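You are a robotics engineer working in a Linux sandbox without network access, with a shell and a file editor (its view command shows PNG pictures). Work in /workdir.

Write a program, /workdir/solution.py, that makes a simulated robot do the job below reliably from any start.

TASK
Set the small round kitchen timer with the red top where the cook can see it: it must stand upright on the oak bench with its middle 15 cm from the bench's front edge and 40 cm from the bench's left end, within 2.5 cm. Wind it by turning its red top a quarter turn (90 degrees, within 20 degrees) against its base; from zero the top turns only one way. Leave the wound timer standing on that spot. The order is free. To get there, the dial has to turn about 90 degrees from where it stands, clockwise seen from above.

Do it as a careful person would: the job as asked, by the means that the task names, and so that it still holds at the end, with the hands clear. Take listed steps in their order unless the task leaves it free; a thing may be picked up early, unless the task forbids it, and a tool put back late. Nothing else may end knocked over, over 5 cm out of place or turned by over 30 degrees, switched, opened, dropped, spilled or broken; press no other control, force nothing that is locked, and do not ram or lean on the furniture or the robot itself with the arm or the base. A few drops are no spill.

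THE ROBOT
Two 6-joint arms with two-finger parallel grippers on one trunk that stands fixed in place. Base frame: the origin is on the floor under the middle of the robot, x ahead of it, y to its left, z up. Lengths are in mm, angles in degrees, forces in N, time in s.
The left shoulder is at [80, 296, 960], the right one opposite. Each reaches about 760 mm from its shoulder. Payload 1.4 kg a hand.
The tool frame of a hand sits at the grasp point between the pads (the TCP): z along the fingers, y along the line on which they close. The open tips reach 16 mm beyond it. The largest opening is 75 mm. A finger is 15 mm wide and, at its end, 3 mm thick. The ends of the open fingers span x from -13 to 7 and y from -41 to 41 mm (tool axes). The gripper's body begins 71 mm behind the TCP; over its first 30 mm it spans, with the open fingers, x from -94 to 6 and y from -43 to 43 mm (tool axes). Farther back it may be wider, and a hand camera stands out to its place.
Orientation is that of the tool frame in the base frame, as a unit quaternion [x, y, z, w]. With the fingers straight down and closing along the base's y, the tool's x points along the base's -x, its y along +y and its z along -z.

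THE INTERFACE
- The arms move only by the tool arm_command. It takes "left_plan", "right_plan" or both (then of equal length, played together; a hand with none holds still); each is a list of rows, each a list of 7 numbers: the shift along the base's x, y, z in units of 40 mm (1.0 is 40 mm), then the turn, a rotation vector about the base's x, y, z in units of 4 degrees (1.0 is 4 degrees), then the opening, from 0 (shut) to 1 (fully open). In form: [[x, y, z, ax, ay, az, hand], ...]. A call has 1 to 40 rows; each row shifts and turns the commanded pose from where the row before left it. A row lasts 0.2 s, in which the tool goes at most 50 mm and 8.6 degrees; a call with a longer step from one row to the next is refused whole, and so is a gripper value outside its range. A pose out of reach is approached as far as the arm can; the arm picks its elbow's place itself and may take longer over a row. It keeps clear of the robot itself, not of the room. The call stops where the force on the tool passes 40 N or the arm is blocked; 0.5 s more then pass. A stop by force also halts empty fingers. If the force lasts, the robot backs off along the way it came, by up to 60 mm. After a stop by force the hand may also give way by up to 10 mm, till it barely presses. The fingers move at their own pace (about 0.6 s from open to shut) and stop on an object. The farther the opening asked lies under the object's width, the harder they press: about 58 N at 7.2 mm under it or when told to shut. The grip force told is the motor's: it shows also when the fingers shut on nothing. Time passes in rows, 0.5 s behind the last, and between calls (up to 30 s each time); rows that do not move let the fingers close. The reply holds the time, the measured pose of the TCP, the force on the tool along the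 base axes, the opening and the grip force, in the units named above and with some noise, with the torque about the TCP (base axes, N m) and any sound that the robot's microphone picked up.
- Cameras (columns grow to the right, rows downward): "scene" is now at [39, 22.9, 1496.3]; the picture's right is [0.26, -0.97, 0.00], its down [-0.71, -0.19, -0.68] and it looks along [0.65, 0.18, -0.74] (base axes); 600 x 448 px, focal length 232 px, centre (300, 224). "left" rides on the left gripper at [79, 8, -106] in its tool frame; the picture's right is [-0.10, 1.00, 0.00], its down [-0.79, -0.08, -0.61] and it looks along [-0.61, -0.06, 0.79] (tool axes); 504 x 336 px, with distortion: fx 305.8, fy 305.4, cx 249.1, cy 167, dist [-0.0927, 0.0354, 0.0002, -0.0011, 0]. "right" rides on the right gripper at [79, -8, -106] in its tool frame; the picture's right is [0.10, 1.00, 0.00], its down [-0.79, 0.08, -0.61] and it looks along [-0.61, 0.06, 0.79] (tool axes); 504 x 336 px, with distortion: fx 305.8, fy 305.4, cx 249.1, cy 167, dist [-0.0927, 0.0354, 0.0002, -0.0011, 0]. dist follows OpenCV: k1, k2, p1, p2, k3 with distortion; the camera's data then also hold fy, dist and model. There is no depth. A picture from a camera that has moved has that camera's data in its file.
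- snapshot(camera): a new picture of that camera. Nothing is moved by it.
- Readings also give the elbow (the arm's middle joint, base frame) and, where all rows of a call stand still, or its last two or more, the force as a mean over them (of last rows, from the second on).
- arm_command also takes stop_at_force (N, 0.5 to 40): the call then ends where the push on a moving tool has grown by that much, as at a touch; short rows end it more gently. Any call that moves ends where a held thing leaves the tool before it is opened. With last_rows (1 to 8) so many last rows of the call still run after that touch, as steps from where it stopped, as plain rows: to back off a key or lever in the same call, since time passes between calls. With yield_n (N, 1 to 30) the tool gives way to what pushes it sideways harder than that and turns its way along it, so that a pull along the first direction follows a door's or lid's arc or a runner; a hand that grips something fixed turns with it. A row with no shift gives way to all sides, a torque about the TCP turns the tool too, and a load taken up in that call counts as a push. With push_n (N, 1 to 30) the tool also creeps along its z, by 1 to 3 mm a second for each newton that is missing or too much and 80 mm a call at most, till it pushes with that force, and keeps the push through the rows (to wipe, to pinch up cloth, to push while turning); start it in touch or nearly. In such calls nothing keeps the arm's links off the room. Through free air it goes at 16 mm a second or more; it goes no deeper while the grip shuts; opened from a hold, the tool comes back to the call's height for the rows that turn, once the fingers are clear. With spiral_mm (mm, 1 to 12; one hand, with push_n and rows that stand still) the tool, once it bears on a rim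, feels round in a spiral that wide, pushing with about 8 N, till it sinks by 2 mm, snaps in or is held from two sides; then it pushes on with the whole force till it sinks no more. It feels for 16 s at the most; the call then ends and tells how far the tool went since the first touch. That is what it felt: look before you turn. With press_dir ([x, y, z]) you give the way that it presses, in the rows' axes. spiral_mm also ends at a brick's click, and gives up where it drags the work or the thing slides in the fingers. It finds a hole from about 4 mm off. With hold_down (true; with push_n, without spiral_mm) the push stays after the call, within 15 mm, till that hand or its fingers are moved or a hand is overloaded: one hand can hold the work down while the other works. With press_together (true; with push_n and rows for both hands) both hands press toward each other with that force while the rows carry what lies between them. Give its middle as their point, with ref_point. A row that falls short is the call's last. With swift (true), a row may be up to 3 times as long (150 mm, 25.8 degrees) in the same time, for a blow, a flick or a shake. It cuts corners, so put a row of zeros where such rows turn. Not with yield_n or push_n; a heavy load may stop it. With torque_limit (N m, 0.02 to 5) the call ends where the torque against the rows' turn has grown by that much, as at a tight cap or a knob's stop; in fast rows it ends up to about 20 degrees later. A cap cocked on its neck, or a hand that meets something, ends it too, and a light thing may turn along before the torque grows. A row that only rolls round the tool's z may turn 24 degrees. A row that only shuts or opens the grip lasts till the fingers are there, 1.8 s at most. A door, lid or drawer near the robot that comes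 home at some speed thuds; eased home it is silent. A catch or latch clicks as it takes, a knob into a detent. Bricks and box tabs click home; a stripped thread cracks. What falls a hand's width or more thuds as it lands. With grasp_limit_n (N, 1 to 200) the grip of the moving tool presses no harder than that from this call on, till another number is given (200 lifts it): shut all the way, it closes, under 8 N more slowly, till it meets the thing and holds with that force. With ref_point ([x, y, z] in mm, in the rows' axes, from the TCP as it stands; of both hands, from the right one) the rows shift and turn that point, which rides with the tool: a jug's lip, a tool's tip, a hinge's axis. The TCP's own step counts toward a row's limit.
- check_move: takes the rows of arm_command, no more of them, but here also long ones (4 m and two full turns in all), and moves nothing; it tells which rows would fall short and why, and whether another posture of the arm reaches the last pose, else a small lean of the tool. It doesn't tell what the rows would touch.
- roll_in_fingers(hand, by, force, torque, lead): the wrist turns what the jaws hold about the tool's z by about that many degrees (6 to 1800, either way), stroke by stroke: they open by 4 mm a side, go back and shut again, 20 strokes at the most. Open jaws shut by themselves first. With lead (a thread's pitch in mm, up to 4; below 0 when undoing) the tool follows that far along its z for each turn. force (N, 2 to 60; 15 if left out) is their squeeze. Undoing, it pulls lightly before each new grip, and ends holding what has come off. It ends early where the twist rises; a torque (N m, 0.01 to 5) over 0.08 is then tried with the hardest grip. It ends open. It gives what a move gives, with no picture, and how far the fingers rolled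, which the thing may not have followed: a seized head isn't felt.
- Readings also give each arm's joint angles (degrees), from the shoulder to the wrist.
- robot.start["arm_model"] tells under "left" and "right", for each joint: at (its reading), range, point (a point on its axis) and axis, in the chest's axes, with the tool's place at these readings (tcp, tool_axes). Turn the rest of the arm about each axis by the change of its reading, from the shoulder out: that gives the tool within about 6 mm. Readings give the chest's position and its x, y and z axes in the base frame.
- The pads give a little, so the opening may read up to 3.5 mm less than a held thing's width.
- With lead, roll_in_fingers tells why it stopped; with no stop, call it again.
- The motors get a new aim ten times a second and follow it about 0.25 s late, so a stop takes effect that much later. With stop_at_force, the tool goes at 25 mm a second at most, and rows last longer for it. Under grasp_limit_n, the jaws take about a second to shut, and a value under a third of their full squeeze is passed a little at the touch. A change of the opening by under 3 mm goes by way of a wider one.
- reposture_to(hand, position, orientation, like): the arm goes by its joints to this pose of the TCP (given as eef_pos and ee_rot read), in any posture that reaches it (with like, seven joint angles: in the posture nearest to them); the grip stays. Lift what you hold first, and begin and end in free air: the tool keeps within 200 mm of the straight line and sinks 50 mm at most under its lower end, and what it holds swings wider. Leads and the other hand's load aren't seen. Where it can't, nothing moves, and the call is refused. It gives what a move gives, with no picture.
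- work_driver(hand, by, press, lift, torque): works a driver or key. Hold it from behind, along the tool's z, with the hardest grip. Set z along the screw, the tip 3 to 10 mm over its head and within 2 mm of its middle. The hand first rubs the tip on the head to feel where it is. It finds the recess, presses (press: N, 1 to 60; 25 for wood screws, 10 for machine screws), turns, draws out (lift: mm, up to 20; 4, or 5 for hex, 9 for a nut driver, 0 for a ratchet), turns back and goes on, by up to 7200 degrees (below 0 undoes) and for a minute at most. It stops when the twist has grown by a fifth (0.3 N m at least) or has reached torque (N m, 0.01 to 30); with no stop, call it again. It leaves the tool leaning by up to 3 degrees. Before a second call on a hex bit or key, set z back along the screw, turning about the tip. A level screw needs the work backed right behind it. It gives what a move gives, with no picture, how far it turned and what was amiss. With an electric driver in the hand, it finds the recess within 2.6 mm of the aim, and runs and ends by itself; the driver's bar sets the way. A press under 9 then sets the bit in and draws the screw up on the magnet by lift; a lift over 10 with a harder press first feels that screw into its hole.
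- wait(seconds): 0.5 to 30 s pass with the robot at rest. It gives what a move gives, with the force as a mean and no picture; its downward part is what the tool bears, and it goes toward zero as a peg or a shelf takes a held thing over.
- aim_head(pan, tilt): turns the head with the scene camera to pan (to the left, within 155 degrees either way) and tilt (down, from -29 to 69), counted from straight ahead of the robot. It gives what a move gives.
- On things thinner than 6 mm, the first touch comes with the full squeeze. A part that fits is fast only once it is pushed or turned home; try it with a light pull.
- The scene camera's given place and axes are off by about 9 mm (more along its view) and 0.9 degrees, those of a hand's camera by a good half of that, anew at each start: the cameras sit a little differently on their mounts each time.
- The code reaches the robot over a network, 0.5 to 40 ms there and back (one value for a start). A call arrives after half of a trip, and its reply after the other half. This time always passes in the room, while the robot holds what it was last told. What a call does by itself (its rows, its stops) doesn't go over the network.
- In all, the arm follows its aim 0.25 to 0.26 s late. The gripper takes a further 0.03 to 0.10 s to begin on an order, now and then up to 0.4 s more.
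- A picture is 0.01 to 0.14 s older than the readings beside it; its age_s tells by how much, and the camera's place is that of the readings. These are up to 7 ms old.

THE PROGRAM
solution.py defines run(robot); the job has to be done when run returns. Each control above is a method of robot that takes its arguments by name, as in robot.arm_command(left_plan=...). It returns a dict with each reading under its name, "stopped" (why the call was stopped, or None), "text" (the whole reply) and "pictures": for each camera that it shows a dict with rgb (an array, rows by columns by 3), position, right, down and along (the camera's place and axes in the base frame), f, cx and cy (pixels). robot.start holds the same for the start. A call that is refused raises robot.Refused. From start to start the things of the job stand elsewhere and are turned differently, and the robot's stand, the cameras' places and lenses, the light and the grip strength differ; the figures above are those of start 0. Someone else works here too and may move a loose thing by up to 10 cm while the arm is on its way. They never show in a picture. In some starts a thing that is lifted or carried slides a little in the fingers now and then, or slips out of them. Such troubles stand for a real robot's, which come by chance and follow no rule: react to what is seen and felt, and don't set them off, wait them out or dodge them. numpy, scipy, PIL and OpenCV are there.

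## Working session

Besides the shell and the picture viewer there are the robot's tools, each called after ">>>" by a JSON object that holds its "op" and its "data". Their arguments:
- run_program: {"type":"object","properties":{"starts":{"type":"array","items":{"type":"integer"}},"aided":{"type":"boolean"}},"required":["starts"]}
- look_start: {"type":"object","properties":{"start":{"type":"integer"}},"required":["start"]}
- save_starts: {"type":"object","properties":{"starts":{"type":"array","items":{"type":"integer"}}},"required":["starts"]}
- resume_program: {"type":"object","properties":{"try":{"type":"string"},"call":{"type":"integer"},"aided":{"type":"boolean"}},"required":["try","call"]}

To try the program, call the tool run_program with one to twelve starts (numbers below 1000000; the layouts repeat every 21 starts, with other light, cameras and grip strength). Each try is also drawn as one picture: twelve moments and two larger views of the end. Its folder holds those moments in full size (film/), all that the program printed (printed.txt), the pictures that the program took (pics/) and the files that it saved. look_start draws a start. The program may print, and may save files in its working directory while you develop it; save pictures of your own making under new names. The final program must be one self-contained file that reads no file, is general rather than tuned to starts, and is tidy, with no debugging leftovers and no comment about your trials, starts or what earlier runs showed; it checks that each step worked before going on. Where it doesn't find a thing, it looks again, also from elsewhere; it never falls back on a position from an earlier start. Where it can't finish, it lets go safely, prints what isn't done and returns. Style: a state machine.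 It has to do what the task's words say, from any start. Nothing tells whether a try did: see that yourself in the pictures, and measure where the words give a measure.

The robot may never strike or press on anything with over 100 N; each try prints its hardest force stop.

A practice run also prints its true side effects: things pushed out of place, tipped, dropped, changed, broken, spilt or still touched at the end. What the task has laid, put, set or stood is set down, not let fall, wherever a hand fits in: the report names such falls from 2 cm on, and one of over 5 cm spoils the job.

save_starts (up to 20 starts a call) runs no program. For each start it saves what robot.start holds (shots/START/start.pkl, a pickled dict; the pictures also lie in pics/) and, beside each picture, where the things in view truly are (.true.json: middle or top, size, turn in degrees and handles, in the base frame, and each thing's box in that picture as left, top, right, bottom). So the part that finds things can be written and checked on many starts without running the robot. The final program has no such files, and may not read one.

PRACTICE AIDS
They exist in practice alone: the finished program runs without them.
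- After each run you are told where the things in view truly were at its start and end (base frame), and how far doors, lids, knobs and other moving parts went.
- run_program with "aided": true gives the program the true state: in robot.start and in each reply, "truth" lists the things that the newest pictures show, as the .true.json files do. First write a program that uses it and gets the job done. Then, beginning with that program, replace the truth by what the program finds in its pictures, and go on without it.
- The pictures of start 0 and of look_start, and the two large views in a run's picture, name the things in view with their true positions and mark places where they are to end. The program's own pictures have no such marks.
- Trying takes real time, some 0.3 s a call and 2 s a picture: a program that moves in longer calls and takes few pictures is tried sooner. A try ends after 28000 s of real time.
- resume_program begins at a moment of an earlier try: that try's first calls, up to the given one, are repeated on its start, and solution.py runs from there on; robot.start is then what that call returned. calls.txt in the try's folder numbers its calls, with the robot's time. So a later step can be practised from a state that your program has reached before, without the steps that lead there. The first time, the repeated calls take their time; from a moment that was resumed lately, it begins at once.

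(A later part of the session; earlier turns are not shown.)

```bash
cd /workdir && cat runs/007_start0/log.txt | cut -c1-220 | head -200
```

```text
STATE clear_view None None
  #1 2.0 l rows 7 aim [ 298.3  246.6 1015. ] err [-0.2 -1.1 -2.9] F [-2.6, 0.8, -3.4] gap 75.1 T [646.0, -139.0, 921.0] yaw -91.0 tilt 0 dial 0.0  
  #2 5.4 l rows 14 aim [ 190.   525.1 1040. ] err [-1.1 -3.  -3.7] F [0.0, -3.2, -2.5] gap 75.1 T [646.0, -139.0, 921.0] yaw -91.0 tilt 0 dial 0.0  
  #3 7.3 r rows 7 aim [ 293.2 -378.3 1015. ] err [-0.8  1.6 -3.3] F [-3.2, 1.7, -3.7] gap 75.0 T [646.0, -139.0, 921.0] yaw -91.0 tilt 0 dial 0.0  
  #4 10.4 r rows 13 aim [ 190.  -525.3 1040. ] err [-0.5  2.6 -1.8] F [0.2, -0.1, 0.0] gap 75.0 T [646.0, -139.0, 921.0] yaw -91.0 tilt 0 dial 0.0  
STATE survey_bench None None
STATE locate_timer None None
The timer stands 322 mm from its spot and is wound by 0 degrees.
  LOC [ 648.2 -138.4  900. ] spot [493.2 144.3 900. ] mount [ 5.8  3.4  2.5 -0.2  0.2  0.4] 10 T [646.0, -139.0, 921.0] yaw -91.0 tilt 0 dial 0.0
STATE plan_fetch None None
STATE come_in Grip(heading=15.372125612228698, pitch=np.float64(40.0), height=40.0) right
  #17 22.9 r rows 12 aim [ 333.  -300.2 1010. ] err [-4.5 -3.   1.2] F [-3.7, -0.1, -1.1] gap 75.0 T [646.0, -139.0, 921.0] yaw -91.0 tilt 0 dial 0.0  
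  #19 25.1 r rows 8 aim [ 463.1 -189.3 1030. ] err [-0.9 -0.7  5.8] F [-2.8, -2.4, -1.3] gap 75.0 T [646.0, -139.0, 921.0] yaw -91.0 tilt 0 dial 0.0  
  #20 26.4 r rows 4 aim [ 548.7 -165.8 1030. ] err [ 0.9 -0.9  4.4] F [-6.8, -1.5, -3.3] gap 75.0 T [646.0, -139.0, 921.0] yaw -91.0 tilt 0 dial 0.0  
  #21 SEE [ 650.6 -133.2  907.3] lean [0.7 0.3] tool [ -0.3   5.3 137.5] read False ptr None dial 0.0 T [646.0, -139.0, 921.0] yaw -91.0 tilt 0 dial 0.0
  #22 28.3 r rows 6 aim [ 603.2 -147.4  992.3] err [-3.  -2.8  4.4] F [0.8, 0.0, 1.0] gap 75.0 T [719.0, -85.0, 921.0] yaw -92.0 tilt 0 dial 0.0  
come_in: the timer is 87 mm from where it was
STATE recover Grip(heading=15.372125612228698, pitch=np.float64(40.0), height=40.0) right
  #24 29.7 r rows 4 aim [ 575.8 -157.1 1024.2] err [ 2.9 -0.6 -1.3] F [6.4, 2.0, 2.1] gap 75.0 T [719.0, -85.0, 921.0] yaw -92.0 tilt 0 dial 0.0  
  #25 31.5 r rows 6 aim [ 463.1 -189.1 1030. ] err [ 2.6  0.6 -2.1] F [3.0, 1.4, 0.9] gap 75.0 T [719.0, -85.0, 921.0] yaw -92.0 tilt 0 dial 0.0  
  #26 35.8 r rows 19 aim [ 190.  -525.3 1040. ] err [ 0.8  0.6 -0.5] F [-3.1, 3.1, -3.9] gap 75.0 T [719.0, -85.0, 921.0] yaw -92.0 tilt 0 dial 0.0  
STATE locate_timer Grip(heading=15.372125612228698, pitch=np.float64(40.0), height=40.0) right
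The timer stands 323 mm from its spot and is wound by 0 degrees.
  LOC [721.7 -84.  900. ] spot [493.2 144.3 900. ] mount [ 5.8  3.4  2.5 -0.2  0.2  0.4] 10 T [719.0, -85.0, 921.0] yaw -92.0 tilt 0 dial 0.0
STATE plan_fetch Grip(heading=15.372125612228698, pitch=np.float64(40.0), height=40.0) right
STATE come_in Grip(heading=18.08743210605386, pitch=np.float64(28.0), height=47.98887418055081) right
  #29 41.8 r rows 20 aim [ 463.1 -168.5 1030. ] err [-2.8 -3.7 -1.6] F [-3.0, -1.8, -1.3] gap 75.0 T [719.0, -85.0, 921.0] yaw -92.0 tilt 0 dial 0.0  
  #30 43.7 r rows 7 aim [ 599.6 -123.8 1018.4] err [-2.  -3.6  3.3] F [-9.3, -3.5, -3.4] gap 75.0 T [719.0, -85.0, 921.0] yaw -92.0 tilt 0 dial 0.0  
  #31 SEE [724.1 -77.6 908.8] lean [0.4 0. ] tool [ -5.4   8.7 150.2] read False ptr None dial 0.0 T [719.0, -85.0, 921.0] yaw -92.0 tilt 0 dial 0.0
  #32 45.8 r rows 7 aim [669.2 -96.1 989.5] err [ 1.1 -2.7  6. ] F [-11.7, -5.3, -2.8] gap 75.0 T [719.0, -85.0, 921.0] yaw -92.0 tilt 0 dial 0.0  
  #33 SEE [723.5 -81.  908.9] lean [0.3 0.4] tool [ 8.4 -0.1 67.8] read True ptr 178 dial -1.1 T [719.0, -85.0, 921.0] yaw -92.0 tilt 0 dial 0.0
STATE close_in Grip(heading=18.08743210605386, pitch=np.float64(28.0), height=47.98887418055081) right
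  #34 47.5 r rows 5 aim [697.3 -87.  967.4] err [ 0.4 -2.1  6.5] F [-8.4, -2.9, -2.8] gap 75.0 T [719.0, -85.0, 921.0] yaw -92.0 tilt 0 dial 0.0  
  #35 SEE [727.2 -80.2 910.5] lean [ 1.3 -1.9] tool [ 0.1 -1.3 32.9] read True ptr 178 dial -3.1 T [719.0, -85.0, 921.0] yaw -92.0 tilt 0 dial 0.0
  #36 49.2 r rows 5 aim [729.1 -77.9 952.2] err [-1.2 -1.4  1.1] F [-12.0, -3.3, -1.1] gap 75.0 T [719.0, -85.0, 921.0] yaw -92.0 tilt 0 dial 0.0  
  #37 50.0 r rows 1 aim [730.7 -78.7 957.5] err [-0.8 -0.8  8.7] F [-0.2, -0.1, 0.3] gap 75.0 T [719.0, -85.0, 921.0] yaw -92.0 tilt 0 dial 0.0  
  #38 50.7 r rows 1 aim [730.3 -79.2 950. ] err [-0.3 -0.3  0.9] F [-0.3, 0.6, 0.1] gap 75.0 T [719.0, -85.0, 921.0] yaw -92.0 tilt 0 dial 0.0  
  #39 51.6 r rows 2 aim [729.8 -79.7 957.7] err [-1.1 -0.4  3.2] F [-1.8, -0.3, 0.8] gap 75.0 T [719.0, -85.0, 921.0] yaw -92.0 tilt 0 dial 0.0  
  #40 52.5 r rows 1 aim [730.6 -79.7 955.4] err [-1.8 -0.7  6. ] F [2.3, 0.4, 0.7] gap 75.0 T [719.0, -85.0, 921.0] yaw -92.0 tilt 0 dial 0.0  
  #41 53.2 r rows 1 aim [731.3 -79.3 952.7] err [-2.3 -1.2  8. ] F [-1.2, -0.5, 1.5] gap 75.0 T [719.0, -85.0, 921.0] yaw -92.0 tilt 0 dial 0.0  
close_in: the hand's camera shows no upright timer
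STATE recover Grip(heading=18.08743210605386, pitch=np.float64(28.0), height=47.98887418055081) right
  #43 55.5 r rows 7 aim [670.8 -99.4 999.3] err [ 2.7 -0.4 -7.7] F [6.3, 1.8, 1.1] gap 75.0 T [719.0, -85.0, 921.0] yaw -92.0 tilt 0 dial 0.0  
  #44 58.1 r rows 10 aim [ 463.1 -167.6 1030. ] err [2.8 1.1 1.6] F [5.2, 0.4, -0.1] gap 75.0 T [719.0, -85.0, 921.0] yaw -92.0 tilt 0 dial 0.0  
  #45 62.6 r rows 20 aim [ 190.  -525.3 1040. ] err [1.8 0.3 0.8] F [-0.6, 2.5, -1.8] gap 75.0 T [719.0, -85.0, 921.0] yaw -92.0 tilt 0 dial 0.0  
STATE locate_timer Grip(heading=18.08743210605386, pitch=np.float64(28.0), height=47.98887418055081) right
The timer stands 323 mm from its spot and is wound by -3 degrees.
  LOC [721.7 -84.  900. ] spot [493.2 144.3 900. ] mount [ 5.8  3.4  2.5 -0.2  0.2  0.4] 10 T [719.0, -85.0, 921.0] yaw -92.0 tilt 0 dial 0.0
STATE plan_fetch Grip(heading=18.08743210605386, pitch=np.float64(28.0), height=47.98887418055081) right
STATE come_in Grip(heading=18.083503391436015, pitch=np.float64(28.0), height=47.98887418055081) right
  #48 68.5 r rows 20 aim [ 463.1 -168.5 1030. ] err [-2.8 -3.  -4.4] F [-4.6, -1.7, -1.7] gap 75.0 T [719.0, -85.0, 921.0] yaw -92.0 tilt 0 dial 0.0  
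  #49 70.5 r rows 7 aim [ 599.6 -123.9 1018.4] err [-1.7 -0.   4.4] F [-6.3, -2.3, -2.4] gap 75.0 T [719.0, -85.0, 921.0] yaw -92.0 tilt 0 dial 0.0  
  #50 SEE [724.7 -78.5 909.9] lean [ 0.6 -0.1] tool [ -4.5   4.1 149.1] read False ptr None dial -3.1 T [719.0, -85.0, 921.0] yaw -92.0 tilt 0 dial 0.0
  #51 72.6 r rows 7 aim [669.6 -97.3 990.4] err [-1.2 -2.5  5.7] F [-9.3, -2.8, -2.3] gap 75.0 T [719.0, -85.0, 921.0] yaw -92.0 tilt 0 dial 0.0  
  #52 SEE [723.4 -82.  909.3] lean [0.3 0.4] tool [ 7.9 -0.7 69.4] read True ptr 179 dial -1.4 T [719.0, -85.0, 921.0] yaw -92.0 tilt 0 dial 0.0
STATE close_in Grip(heading=18.083503391436015, pitch=np.float64(28.0), height=47.98887418055081) right
  #53 74.3 r rows 5 aim [699.5 -88.2 968.2] err [ 0.3 -0.1  7.2] F [-14.9, -5.3, -2.7] gap 75.0 T [719.0, -85.0, 921.0] yaw -92.0 tilt 0 dial 0.0  
  #54 SEE [727.3 -79.8 910. ] lean [ 1.3 -1.8] tool [ 2.9 -1.  32. ] read True ptr 179 dial -2.8 T [719.0, -85.0, 921.0] yaw -92.0 tilt 0 dial 0.0
  #55 76.2 r rows 5 aim [729.3 -79.5 950.9] err [-1.6 -1.4 -6.1] F [5.4, 2.5, -0.4] gap 75.0 T [719.0, -85.0, 921.0] yaw -92.0 tilt 0 dial 0.0  
  #56 77.1 r rows 2 aim [731.2 -78.2 964.3] err [-1.1 -0.8  6. ] F [0.2, 0.3, 1.0] gap 75.0 T [719.0, -85.0, 921.0] yaw -92.0 tilt 0 dial 0.0  ['right hand out of reach, approached as far as the arm can: row 2 (row 2: th
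  #57 78.1 r rows 2 aim [730.8 -78.9 952.1] err [-1.9 -1.4 -9.3] F [12.9, 3.6, 0.0] gap 75.0 T [719.0, -85.0, 921.0] yaw -92.0 tilt 0 dial 0.0  
  #58 79.2 r rows 3 aim [731.5 -78.2 967.4] err [-2.6 -1.5 -0. ] F [-0.2, -0.2, 0.1] gap 75.0 T [719.0, -85.0, 921.0] yaw -92.0 tilt 0 dial 0.0  
  #59 80.1 r rows 2 aim [732.3 -78.1 958.2] err [ -4.   -1.8 -16.1] F [11.0, 3.5, -0.5] gap 75.0 T [719.0, -85.0, 921.0] yaw -92.0 tilt 0 dial 0.0  
  #60 81.1 r rows 3 aim [733.6 -77.9 974.2] err [ -3.6  -2.7 -10.7] F [1.0, 1.1, 0.1] gap 75.0 T [719.0, -85.0, 921.0] yaw -92.0 tilt 0 dial 0.0  ['right hand out of reach, approached as far as the arm can: row 2 (row 2:
close_in: the hand's camera shows no upright timer
STATE recover Grip(heading=18.083503391436015, pitch=np.float64(28.0), height=47.98887418055081) right
  #62 83.2 r rows 6 aim [ 674.   -98.9 1000.4] err [ -3.8  -1.3 -26.6] F [9.2, 3.3, 0.5] gap 75.0 T [719.0, -85.0, 921.0] yaw -92.0 tilt 0 dial 0.0  
  #63 85.7 r rows 10 aim [ 463.1 -166.5 1030. ] err [ -1.6  -1.3 -13.7] F [4.5, 1.9, 0.9] gap 75.0 T [719.0, -85.0, 921.0] yaw -92.0 tilt 0 dial 0.0  
  #64 90.2 r rows 20 aim [ 190.  -525.3 1040. ] err [ -3.6   0.2 -16.4] F [-1.2, 1.4, -2.7] gap 75.0 T [719.0, -85.0, 921.0] yaw -92.0 tilt 0 dial 0.0  
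STATE locate_timer Grip(heading=18.083503391436015, pitch=np.float64(28.0), height=47.98887418055081) right
The timer stands 323 mm from its spot and is wound by -3 degrees.
  LOC [721.7 -83.9 900. ] spot [493.2 144.3 900. ] mount [ 5.8  3.4  2.5 -0.2  0.2  0.4] 10 T [719.0, -85.0, 921.0] yaw -92.0 tilt 0 dial 0.0
STATE plan_fetch Grip(heading=18.083503391436015, pitch=np.float64(28.0), height=47.98887418055081) right
STATE come_in Grip(heading=18.09089072680594, pitch=np.float64(28.0), height=47.98887418055081) right
  #67 96.2 r rows 20 aim [ 463.1 -168.4 1030. ] err [ -6.2  -4.4 -18.5] F [-0.1, -0.7, 0.4] gap 75.0 T [719.0, -85.0, 921.0] yaw -92.0 tilt 0 dial 0.0  
  #68 98.2 r rows 7 aim [ 599.6 -123.8 1018.4] err [ -5.9  -3.1 -13.2] F [-6.7, -2.4, -2.2] gap 75.0 T [719.0, -85.0, 921.0] yaw -92.0 tilt 0 dial 0.0  
  #69 SEE [724.6 -77.8 909.9] lean [0.3 0.5] tool [-22.4   6.2 146. ] read False ptr None dial -2.8 T [719.0, -85.0, 921.0] yaw -92.0 tilt 0 dial 0.0
  #70 100.2 r rows 7 aim [670.3 -96.2 991.1] err [ -5.2  -3.3 -10.1] F [-7.8, -4.4, -1.0] gap 75.0 T [719.0, -85.0, 921.0] yaw -92.0 tilt 0 dial 0.0  
  #71 SEE [724.  -80.4 910. ] lean [ 0.5 -0. ] tool [-8.4 -0.7 65.4] read True ptr 178 dial -2.0 T [719.0, -85.0, 921.0] yaw -92.0 tilt 0 dial 0.0
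STATE close_in Grip(heading=18.09089072680594, pitch=np.float64(28.0), height=47.98887418055081) right
  #72 101.7 r rows 4 aim [703.6 -86.  984.5] err [-4.1 -3.4 -9.2] F [-0.7, -0.2, 0.6] gap 75.0 T [719.0, -85.0, 921.0] yaw -92.0 tilt 0 dial 0.0  
  #73 SEE [727.5 -79.9 910.5] lean [ 1.4 -1.9] tool [ 2.3 -0.4 32.3] read True ptr 179 dial -2.8 T [719.0, -85.0, 921.0] yaw -92.0 tilt 0 dial 0.0
  #74 103.4 r rows 5 aim [733.8 -76.4 967.8] err [ -4.5  -2.9 -14. ] F [-11.9, -3.8, -1.6] gap 75.0 T [719.0, -85.0, 921.0] yaw -92.0 tilt 0 dial 0.0  
  #75 104.2 r rows 1 aim [734.2 -77.  972.6] err [-3.1 -2.7 -8.6] F [-1.3, -0.1, -0.3] gap 75.0 T [719.0, -85.0, 921.0] yaw -92.0 tilt 0 dial 0.0  
  #76 104.9 r rows 1 aim [732.8 -77.1 967.3] err [ -5.3  -2.7 -30.4] F [13.5, 4.6, -0.2] gap 75.0 T [719.0, -85.0, 921.0] yaw -92.0 tilt 0 dial 0.0  
  #77 105.8 r rows 3 aim [735.  -77.2 989. ] err [ -4.5  -3.  -19.3] F [-4.4, -1.3, 0.5] gap 75.0 T [719.0, -85.0, 921.0] yaw -92.0 tilt 0 dial 0.0  ['right hand out of reach, approached as far as the arm can: row 2 (row
  #78 106.8 r rows 2 aim [734.2 -76.9 977.9] err [ -5.4  -3.  -39.8] F [14.6, 4.4, -0.1] gap 75.0 T [719.0, -85.0, 921.0] yaw -92.0 tilt 0 dial 0.0  
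  #79 107.9 r rows 3 aim [735.1 -76.8 998.4] err [ -7.9  -3.2 -24.5] F [-3.7, -2.1, 0.0] gap 75.0 T [719.0, -85.0, 921.0] yaw -92.0 tilt 0 dial 0.0  
  #80 SEE [730.1 -81.4 911.6] lean [ 1.6 -2.6] tool [12.8 -2.9  6.4] read True ptr 177 dial -2.9 T [719.0, -85.0, 921.0] yaw -92.0 tilt 0 dial 0.0
  #81 109.2 r rows 2 aim [739.6 -78.3 984.2] err [-10.2  -2.8 -31.7] F [-1.3, -0.6, 1.3] gap 75.0 T [719.0, -85.0, 921.0] yaw -92.0 tilt 0 dial 0.0  
  #82 110.0 r rows 1 aim [741.9 -78.7 991.5] err [-10.9  -2.3 -35. ] F [0.7, 1.1, 1.0] gap 75.0 T [719.0, -85.0, 921.0] yaw -92.0 tilt 0 dial 0.0  ['right hand out of reach, approached as far as the arm can: row 1 (row 1
  #83 110.7 r rows 1 aim [742.6 -79.2 994.7] err [-11.8  -1.9 -39.1] F [2.2, 0.7, 0.2] gap 75.0 T [719.0, -85.0, 921.0] yaw -92.0 tilt 0 dial 0.0  
  #84 111.5 r rows 1 aim [743.5 -79.6 998.9] err [-12.7  -1.6 -43.5] F [0.7, 1.1, -0.2] gap 75.0 T [719.0, -85.0, 921.0] yaw -92.0 tilt 0 dial 0.0  ['right hand out of reach, approached as far as the arm can: row 1 (row 
  #85 112.2 r rows 1 aim [ 744.4  -79.9 1003.2] err [-14.7  -1.9 -61.5] F [0.4, 0.6, -4.2] gap 75.0 T [719.0, -85.0, 921.0] yaw -92.0 tilt 0 dial 0.0  
  #86 113.0 r rows 3 aim [ 746.4  -79.6 1021.2] err [-16.4  -2.5 -82. ] F [1.4, 0.2, -3.9] gap 75.0 T [719.0, -85.0, 921.0] yaw -92.0 tilt 0 dial 0.0  ['right hand out of reach, approached as far as the arm can: row 1 (r
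close_in: the hand's camera shows no upright timer
STATE recover Grip(heading=18.09089072680594, pitch=np.float64(28.0), height=47.98887418055081) right
  #88 115.4 r rows 8 aim [ 655.8 -106.4  989.9] err [ -5.6  -0.3 -39.7] F [7.5, 2.9, 2.7] gap 75.0 T [719.0, -85.0, 921.0] yaw -92.0 tilt 0 dial 0.0  
  #89 117.8 r rows 9 aim [ 463.1 -167.4 1030. ] err [-12.5  -3.  -57.7] F [3.8, 1.4, 1.0] gap 75.0 T [719.0, -85.0, 921.0] yaw -92.0 tilt 0 dial 0.0  
  #90 122.3 r rows 20 aim [ 190.  -525.3 1040. ] err [-14.4  -1.9 -59. ] F [-0.8, 2.5, -1.8] gap 75.0 T [719.0, -85.0, 921.0] yaw -92.0 tilt 0 dial 0.0  
STATE locate_timer Grip(heading=18.09089072680594, pitch=np.float64(28.0), height=47.98887418055081) right
The timer stands 323 mm from its spot and is wound by -3 degrees.
  LOC [721.9 -83.9 900. ] spot [493.2 144.3 900. ] mount [ 5.8  3.4  2.5 -0.2  0.2  0.4] 10 T [719.0, -85.0, 921.0] yaw -92.0 tilt 0 dial 0.0
STATE plan_fetch Grip(heading=18.09089072680594, pitch=np.float64(28.0), height=47.98887418055081) right
STATE come_in Grip(heading=18.088992631852868, pitch=np.float64(26.0), height=52.0) right
  #93 128.2 r rows 20 aim [ 463.1 -168.4 1030. ] err [-18.3  -5.4 -61.9] F [-2.3, -2.0, -1.4] gap 75.0 T [719.0, -85.0, 921.0] yaw -92.0 tilt 0 dial 0.0  
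  #94 130.2 r rows 7 aim [ 597.5 -124.5 1017.8] err [-13.8  -4.4 -57.1] F [-6.2, -2.5, -0.2] gap 75.0 T [719.0, -85.0, 921.0] yaw -92.0 tilt 0 dial 0.0  
  #95 SEE [739.4 -73.1 913.8] lean [ 1.8 -3.7] tool [-72.4   5.2 144.5] read False ptr None dial -2.9 T [719.0, -85.0, 921.0] yaw -92.0 tilt 0 dial 0.0
  #96 132.5 r rows 8 aim [678.2 -93.9 992.1] err [-15.5  -5.9 -34.1] F [-8.4, -3.4, 6.4] gap 75.0 T [719.0, -85.0, 921.0] yaw -92.0 tilt 0 dial 0.0  
  #97 SEE [730.4 -76.7 911.6] lean [ 0.6 -1.5] tool [-29.6   0.9  63.7] read True ptr 179 dial -0.6 T [719.0, -85.0, 921.0] yaw -92.0 tilt 0 dial 0.0
STATE close_in Grip(heading=18.088992631852868, pitch=np.float64(26.0), height=52.0) right
  #98 134.6 r rows 6 aim [ 718.1  -80.1 1012.2] err [-13.8  -5.6 -50.8] F [-9.1, -3.6, 0.1] gap 75.0 T [719.0, -85.0, 921.0] yaw -92.0 tilt 0 dial 0.0  
close_in: the hand's camera shows no upright timer
STATE recover Grip(heading=18.088992631852868, pitch=np.float64(26.0), height=52.0) right
  #100 137.1 r rows 7 aim [ 644.2 -105.4  994. ] err [ -1.4   0.4 -29.4] F [9.8, 3.2, 3.8] gap 75.0 T [719.0, -85.0, 921.0] yaw -92.0 tilt 0 dial 0.0  
  #101 139.5 r rows 9 aim [ 463.1 -163.5 1030. ] err [-12.1  -2.5 -56.5] F [4.3, 2.1, 1.0] gap 75.0 T [719.0, -85.0, 921.0] yaw -92.0 tilt 0 dial 0.0  
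  #102 144.0 r rows 20 aim [ 190.  -525.3 1040. ] err [-14.4   1.  -59.8] F [-0.2, 3.4, -2.6] gap 75.0 T [719.0, -85.0, 921.0] yaw -92.0 tilt 0 dial 0.0  
STATE locate_timer Grip(heading=18.088992631852868, pitch=np.float64(26.0), height=52.0) right
The timer stands 323 mm from its spot and is wound by -1 degrees.
  LOC [721.8 -83.9 900. ] spot [493.2 144.3 900. ] mount [ 5.8  3.4  2.5 -0.2  0.2  0.4] 10 T [719.0, -85.0, 921.0] yaw -92.0 tilt 0 dial 0.0
STATE plan_fetch Grip(heading=18.088992631852868, pitch=np.float64(26.0), height=52.0) right
STATE come_in Grip(heading=18.08871354206154, pitch=np.float64(28.0), height=47.98887418055081) right
  #105 149.9 r rows 20 aim [ 463.1 -168.4 1030. ] err [-18.7  -5.5 -61. ] F [-3.0, -2.3, -0.2] gap 75.0 T [719.0, -85.0, 921.0] yaw -92.0 tilt 0 dial 0.0  
  #106 151.9 r rows 7 aim [ 599.7 -123.8 1018.4] err [-15.7  -4.5 -55.8] F [-7.1, -2.5, -1.0] gap 75.0 T [719.0, -85.0, 921.0] yaw -92.0 tilt 0 dial 0.0  
  #107 SEE [736.6 -73.4 912.5] lean [ 1.6 -2.8] tool [-70.1   5.4 143.2] read False ptr None dial -0.6 T [719.0, -85.0, 921.0] yaw -92.0 tilt 0 dial 0.0
  #108 154.0 r rows 7 aim [677.8 -93.6 990. ] err [-16.3  -5.8 -40.4] F [-7.8, -3.4, 4.3] gap 75.0 T [719.0, -85.0, 921.0] yaw -92.0 tilt 0 dial 0.0  
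  #109 SEE [730.9 -76.6 912.2] lean [ 0.7 -1.8] tool [-38.4   0.3  61.3] read True ptr 179 dial -1.2 T [719.0, -85.0, 921.0] yaw -92.0 tilt 0 dial 0.0
STATE close_in Grip(heading=18.08871354206154, pitch=np.float64(28.0), height=47.98887418055081) right
  #110 156.1 r rows 6 aim [ 719.7  -79.9 1016.2] err [-14.6  -3.4 -52.6] F [-14.1, -3.9, -1.4] gap 75.0 T [719.0, -85.0, 921.0] yaw -92.0 tilt 0 dial 0.0  
  #111 SEE [735.9 -76.4 913.3] lean [ 2.  -4.8] tool [-9.2 -3.3 25.5] read True ptr 178 dial -5.6 T [719.0, -85.0, 921.0] yaw -92.0 tilt 0 dial 0.0
  #112 157.5 r rows 2 aim [ 719.5  -83.6 1027.5] err [-15.5  -1.8 -60. ] F [-3.8, -0.9, -1.3] gap 75.0 T [719.0, -85.0, 921.0] yaw -92.0 tilt 0 dial 0.0  
  #113 158.4 r rows 2 aim [ 720.5  -85.1 1035. ] err [-14.9  -1.2 -55.8] F [-6.3, -2.3, -1.5] gap 75.0 T [719.0, -85.0, 921.0] yaw -92.0 tilt 0 dial 0.0  
  #114 159.9 r rows 5 aim [ 750.5  -75.7 1017.2] err [-15.   -1.3 -55.1] F [-11.1, -3.1, -2.1] gap 75.0 T [719.0, -85.0, 921.0] yaw -92.0 tilt 0 dial 0.0  
close_in: the hand's camera shows no upright timer
STATE recover Grip(heading=18.08871354206154, pitch=np.float64(28.0), height=47.98887418055081) right
  #116 162.3 r rows 7 aim [677.1 -96.  997.1] err [ -6.9   0.9 -45.4] F [7.6, 2.6, 2.3] gap 75.0 T [719.0, -85.0, 921.0] yaw -92.0 tilt 0 dial 0.0  
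  #117 164.9 r rows 10 aim [ 463.1 -162.5 1030. ] err [-10.5  -0.9 -57.7] F [6.2, 2.2, -0.8] gap 75.0 T [719.0, -85.0, 921.0] yaw -92.0 tilt 0 dial 0.0  
  #118 169.4 r rows 20 aim [ 190.  -525.3 1040. ] err [-12.3  -1.5 -58.2] F [-2.1, 4.5, -3.3] gap 75.0 T [719.0, -85.0, 921.0] yaw -92.0 tilt 0 dial 0.0  
STATE locate_timer Grip(heading=18.08871354206154, pitch=np.float64(28.0), height=47.98887418055081) right
The timer stands 323 mm from its spot and is wound by -6 degrees.
  LOC [721.7 -84.  900. ] spot [493.2 144.3 900. ] mount [ 5.8  3.4  2.5 -0.2  0.2  0.4] 10 T [719.0, -85.0, 921.0] yaw -92.0 tilt 0 dial 0.0
STATE plan_fetch Grip(heading=18.08871354206154, pitch=np.float64(28.0), height=47.98887418055081) right
STATE come_in Grip(heading=18.08870735895754, pitch=np.float64(28.0), height=47.98887418055081) right
  #121 175.3 r rows 20 aim [ 463.1 -168.4 1030. ] err [-16.7  -6.1 -58.3] F [-2.1, -1.1, 1.2] gap 75.0 T [719.0, -85.0, 921.0] yaw -92.0 tilt 0 dial 0.0  
  #122 177.3 r rows 7 aim [ 599.6 -123.9 1018.4] err [-14.2  -5.1 -53.9] F [-7.1, -2.0, -1.4] gap 75.0 T [719.0, -85.0, 921.0] yaw -92.0 tilt 0 dial 0.0  
  #123 SEE [734.1 -73.4 912.3] lean [ 1.5 -2.6] tool [-66.7   7.4 141.2] read False ptr None dial -5.6 T [719.0, -85.0, 921.0] yaw -92.0 tilt 0 dial 0.0
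  #124 179.4 r rows 7 aim [675.5 -93.5 990. ] err [-14.2  -5.3 -40. ] F [-8.3, -2.9, 4.8] gap 75.0 T [719.0, -85.0, 921.0] yaw -92.0 tilt 0 dial 0.0  
  #125 SEE [730.7 -76.5 912. ] lean [ 0.6 -1.7] tool [-37.6  -0.3  61.5] read True ptr 180 dial -1.2 T [719.0, -85.0, 921.0] yaw -92.0 tilt 0 dial 0.0
STATE close_in Grip(heading=18.08870735895754, pitch=np.float64(28.0), height=47.98887418055081) right
  #126 181.5 r rows 6 aim [ 717.5  -80.2 1015.6] err [-13.5  -3.7 -50.2] F [-8.3, -2.7, -2.1] gap 75.0 T [719.0, -85.0, 921.0] yaw -92.0 tilt 0 dial 0.0  
close_in: the hand's camera shows no upright timer
STATE recover Grip(heading=18.08870735895754, pitch=np.float64(28.0), height=47.98887418055081) right
  #128 183.6 r rows 6 aim [ 648.2 -102.1  998.4] err [ -6.6  -1.3 -46.4] F [9.0, 2.7, 1.8] gap 75.0 T [719.0, -85.0, 921.0] yaw -92.0 tilt 0 dial 0.0  
  #129 185.9 r rows 9 aim [ 463.1 -161.3 1030. ] err [-10.   -2.5 -56.6] F [4.5, 1.4, 0.0] gap 75.0 T [719.0, -85.0, 921.0] yaw -92.0 tilt 0 dial 0.0  
  #130 190.5 r rows 20 aim [ 190.  -525.3 1040. ] err [-12.4  -1.1 -59.2] F [-0.2, 2.6, -2.2] gap 75.0 T [719.0, -85.0, 921.0] yaw -92.0 tilt 0 dial 0.0  
STATE locate_timer Grip(heading=18.08870735895754, pitch=np.float64(28.0), height=47.98887418055081) right
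The timer stands 323 mm from its spot and is wound by -1 degrees.
  LOC [721.7 -83.9 900. ] spot [493.2 144.3 900. ] mount [ 5.8  3.4  2.5 -0.2  0.2  0.4] 10 T [719.0, -85.0, 921.0] yaw -92.0 tilt 0 dial 0.0
STATE plan_fetch Grip(heading=18.08870735895754, pitch=np.float64(28.0), height=47.98887418055081) right
STATE come_in Grip(heading=18.0913004250326, pitch=np.float64(28.0), height=47.98887418055081) right
  #133 196.4 r rows 20 aim [ 463.1 -168.4 1030. ] err [-18.4  -4.6 -60.7] F [-3.5, -1.0, 0.0] gap 75.0 T [719.0, -85.0, 921.0] yaw -92.0 tilt 0 dial 0.0  
  #134 198.3 r rows 7 aim [ 599.6 -123.8 1018.4] err [-14.9  -3.7 -55.3] F [-4.4, -1.1, -0.5] gap 75.0 T [719.0, -85.0, 921.0] yaw -92.0 tilt 0 dial 0.0  
  #135 SEE [737.3 -74.3 912.7] lean [ 1.5 -2.7] tool [-69.6   4.3 143. ] read False ptr None dial -1.2 T [719.0, -85.0, 921.0] yaw -92.0 tilt 0 dial 0.0
  #136 200.5 r rows 7 aim [678.6 -94.3 990.3] err [-15.5  -4.4 -41.1] F [-8.3, -3.3, 4.1] gap 75.0 T [719.0, -85.0, 921.0] yaw -92.0 tilt 0 dial 0.0  
come_in: the timer is 30 mm from where it was
STATE recover Grip(heading=18.0913004250326, pitch=np.float64(28.0), height=47.98887418055081) right
  #138 203.0 r rows 8 aim [ 592.9 -121.8  987.8] err [  2.3   0.8 -23.2] F [2.9, 0.6, 4.7] gap 75.0 T [719.0, -85.0, 921.0] yaw -92.0 tilt 0 dial 0.0  
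  #139 205.0 r rows 7 aim [ 463.1 -164.1 1030. ] err [-12.1  -2.1 -56.4] F [4.4, 0.6, 0.0] gap 75.0 T [719.0, -85.0, 921.0] yaw -92.0 tilt 0 dial 0.0  
  #140 209.5 r rows 20 aim [ 190.  -525.3 1040. ] err [-11.9  -1.  -58.6] F [0.2, 3.0, -1.9] gap 75.0 T [719.0, -85.0, 921.0] yaw -92.0 tilt 0 dial 0.0  
STATE locate_timer Grip(heading=18.0913004250326, pitch=np.float64(28.0), height=47.98887418055081) right
The timer stands 323 mm from its spot and is wound by -1 degrees.
  LOC [721.7 -83.9 900. ] spot [493.2 144.3 900. ] mount [ 5.8  3.4  2.5 -0.2  0.2  0.4] 10 T [719.0, -85.0, 921.0] yaw -92.0 tilt 0 dial 0.0
STATE plan_fetch Grip(heading=18.0913004250326, pitch=np.float64(28.0), height=47.98887418055081) right
STATE come_in Grip(heading=18.090329570716936, pitch=np.float64(28.0), height=47.98887418055081) right
  #143 215.4 r rows 20 aim [ 463.1 -168.4 1030. ] err [-16.1  -7.4 -61.8] F [-3.6, -2.2, -0.1] gap 75.0 T [719.0, -85.0, 921.0] yaw -92.0 tilt 0 dial 0.0  
  #144 217.4 r rows 7 aim [ 599.6 -123.8 1018.4] err [-13.5  -5.5 -54.8] F [-8.8, -3.3, -0.8] gap 75.0 T [719.0, -85.0, 921.0] yaw -92.0 tilt 0 dial 0.0  
  #145 SEE [735.6 -72.9 912.4] lean [ 1.6 -2.9] tool [-68.6   7.2 141.1] read False ptr None dial -1.2 T [719.0, -85.0, 921.0] yaw -92.0 tilt 0 dial 0.0
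  #146 219.6 r rows 7 aim [676.6 -93.  989.9] err [-15.   -6.3 -40.1] F [-11.1, -5.0, 5.4] gap 75.0 T [719.0, -85.0, 921.0] yaw -92.0 tilt 0 dial 0.0  
come_in: the timer is 29 mm from where it was
  #148 222.1 r rows 8 aim [ 591.8 -122.2  988. ] err [  4.    0.9 -20.9] F [8.8, 2.8, 4.4] gap 75.0 T [719.0, -85.0, 921.0] yaw -92.0 tilt 0 dial 0.0  
  #149 224.1 r rows 7 aim [ 463.1 -164.4 1030. ] err [ -9.4  -3.3 -57.9] F [3.7, 0.5, -0.8] gap 75.0 T [719.0, -85.0, 921.0] yaw -92.0 tilt 0 dial 0.0  
  #150 228.6 r rows 20 aim [ 190.  -525.3 1040. ] err [-14.2  -1.6 -59.7] F [-0.9, 2.3, -1.9] gap 75.0 T [719.0, -85.0, 921.0] yaw -92.0 tilt 0 dial 0.0  
Not finished: too many steps went wrong.
The timer is not known to stand on its spot.
The timer is not wound by a quarter turn; it was last read at -1 degrees.
shifts {'left': [array([-2.5, -1.1,  2. ])], 'right': [array([-6.9,  0.3,  5. ])]} None [-7.1  0.   5.2] {}
```

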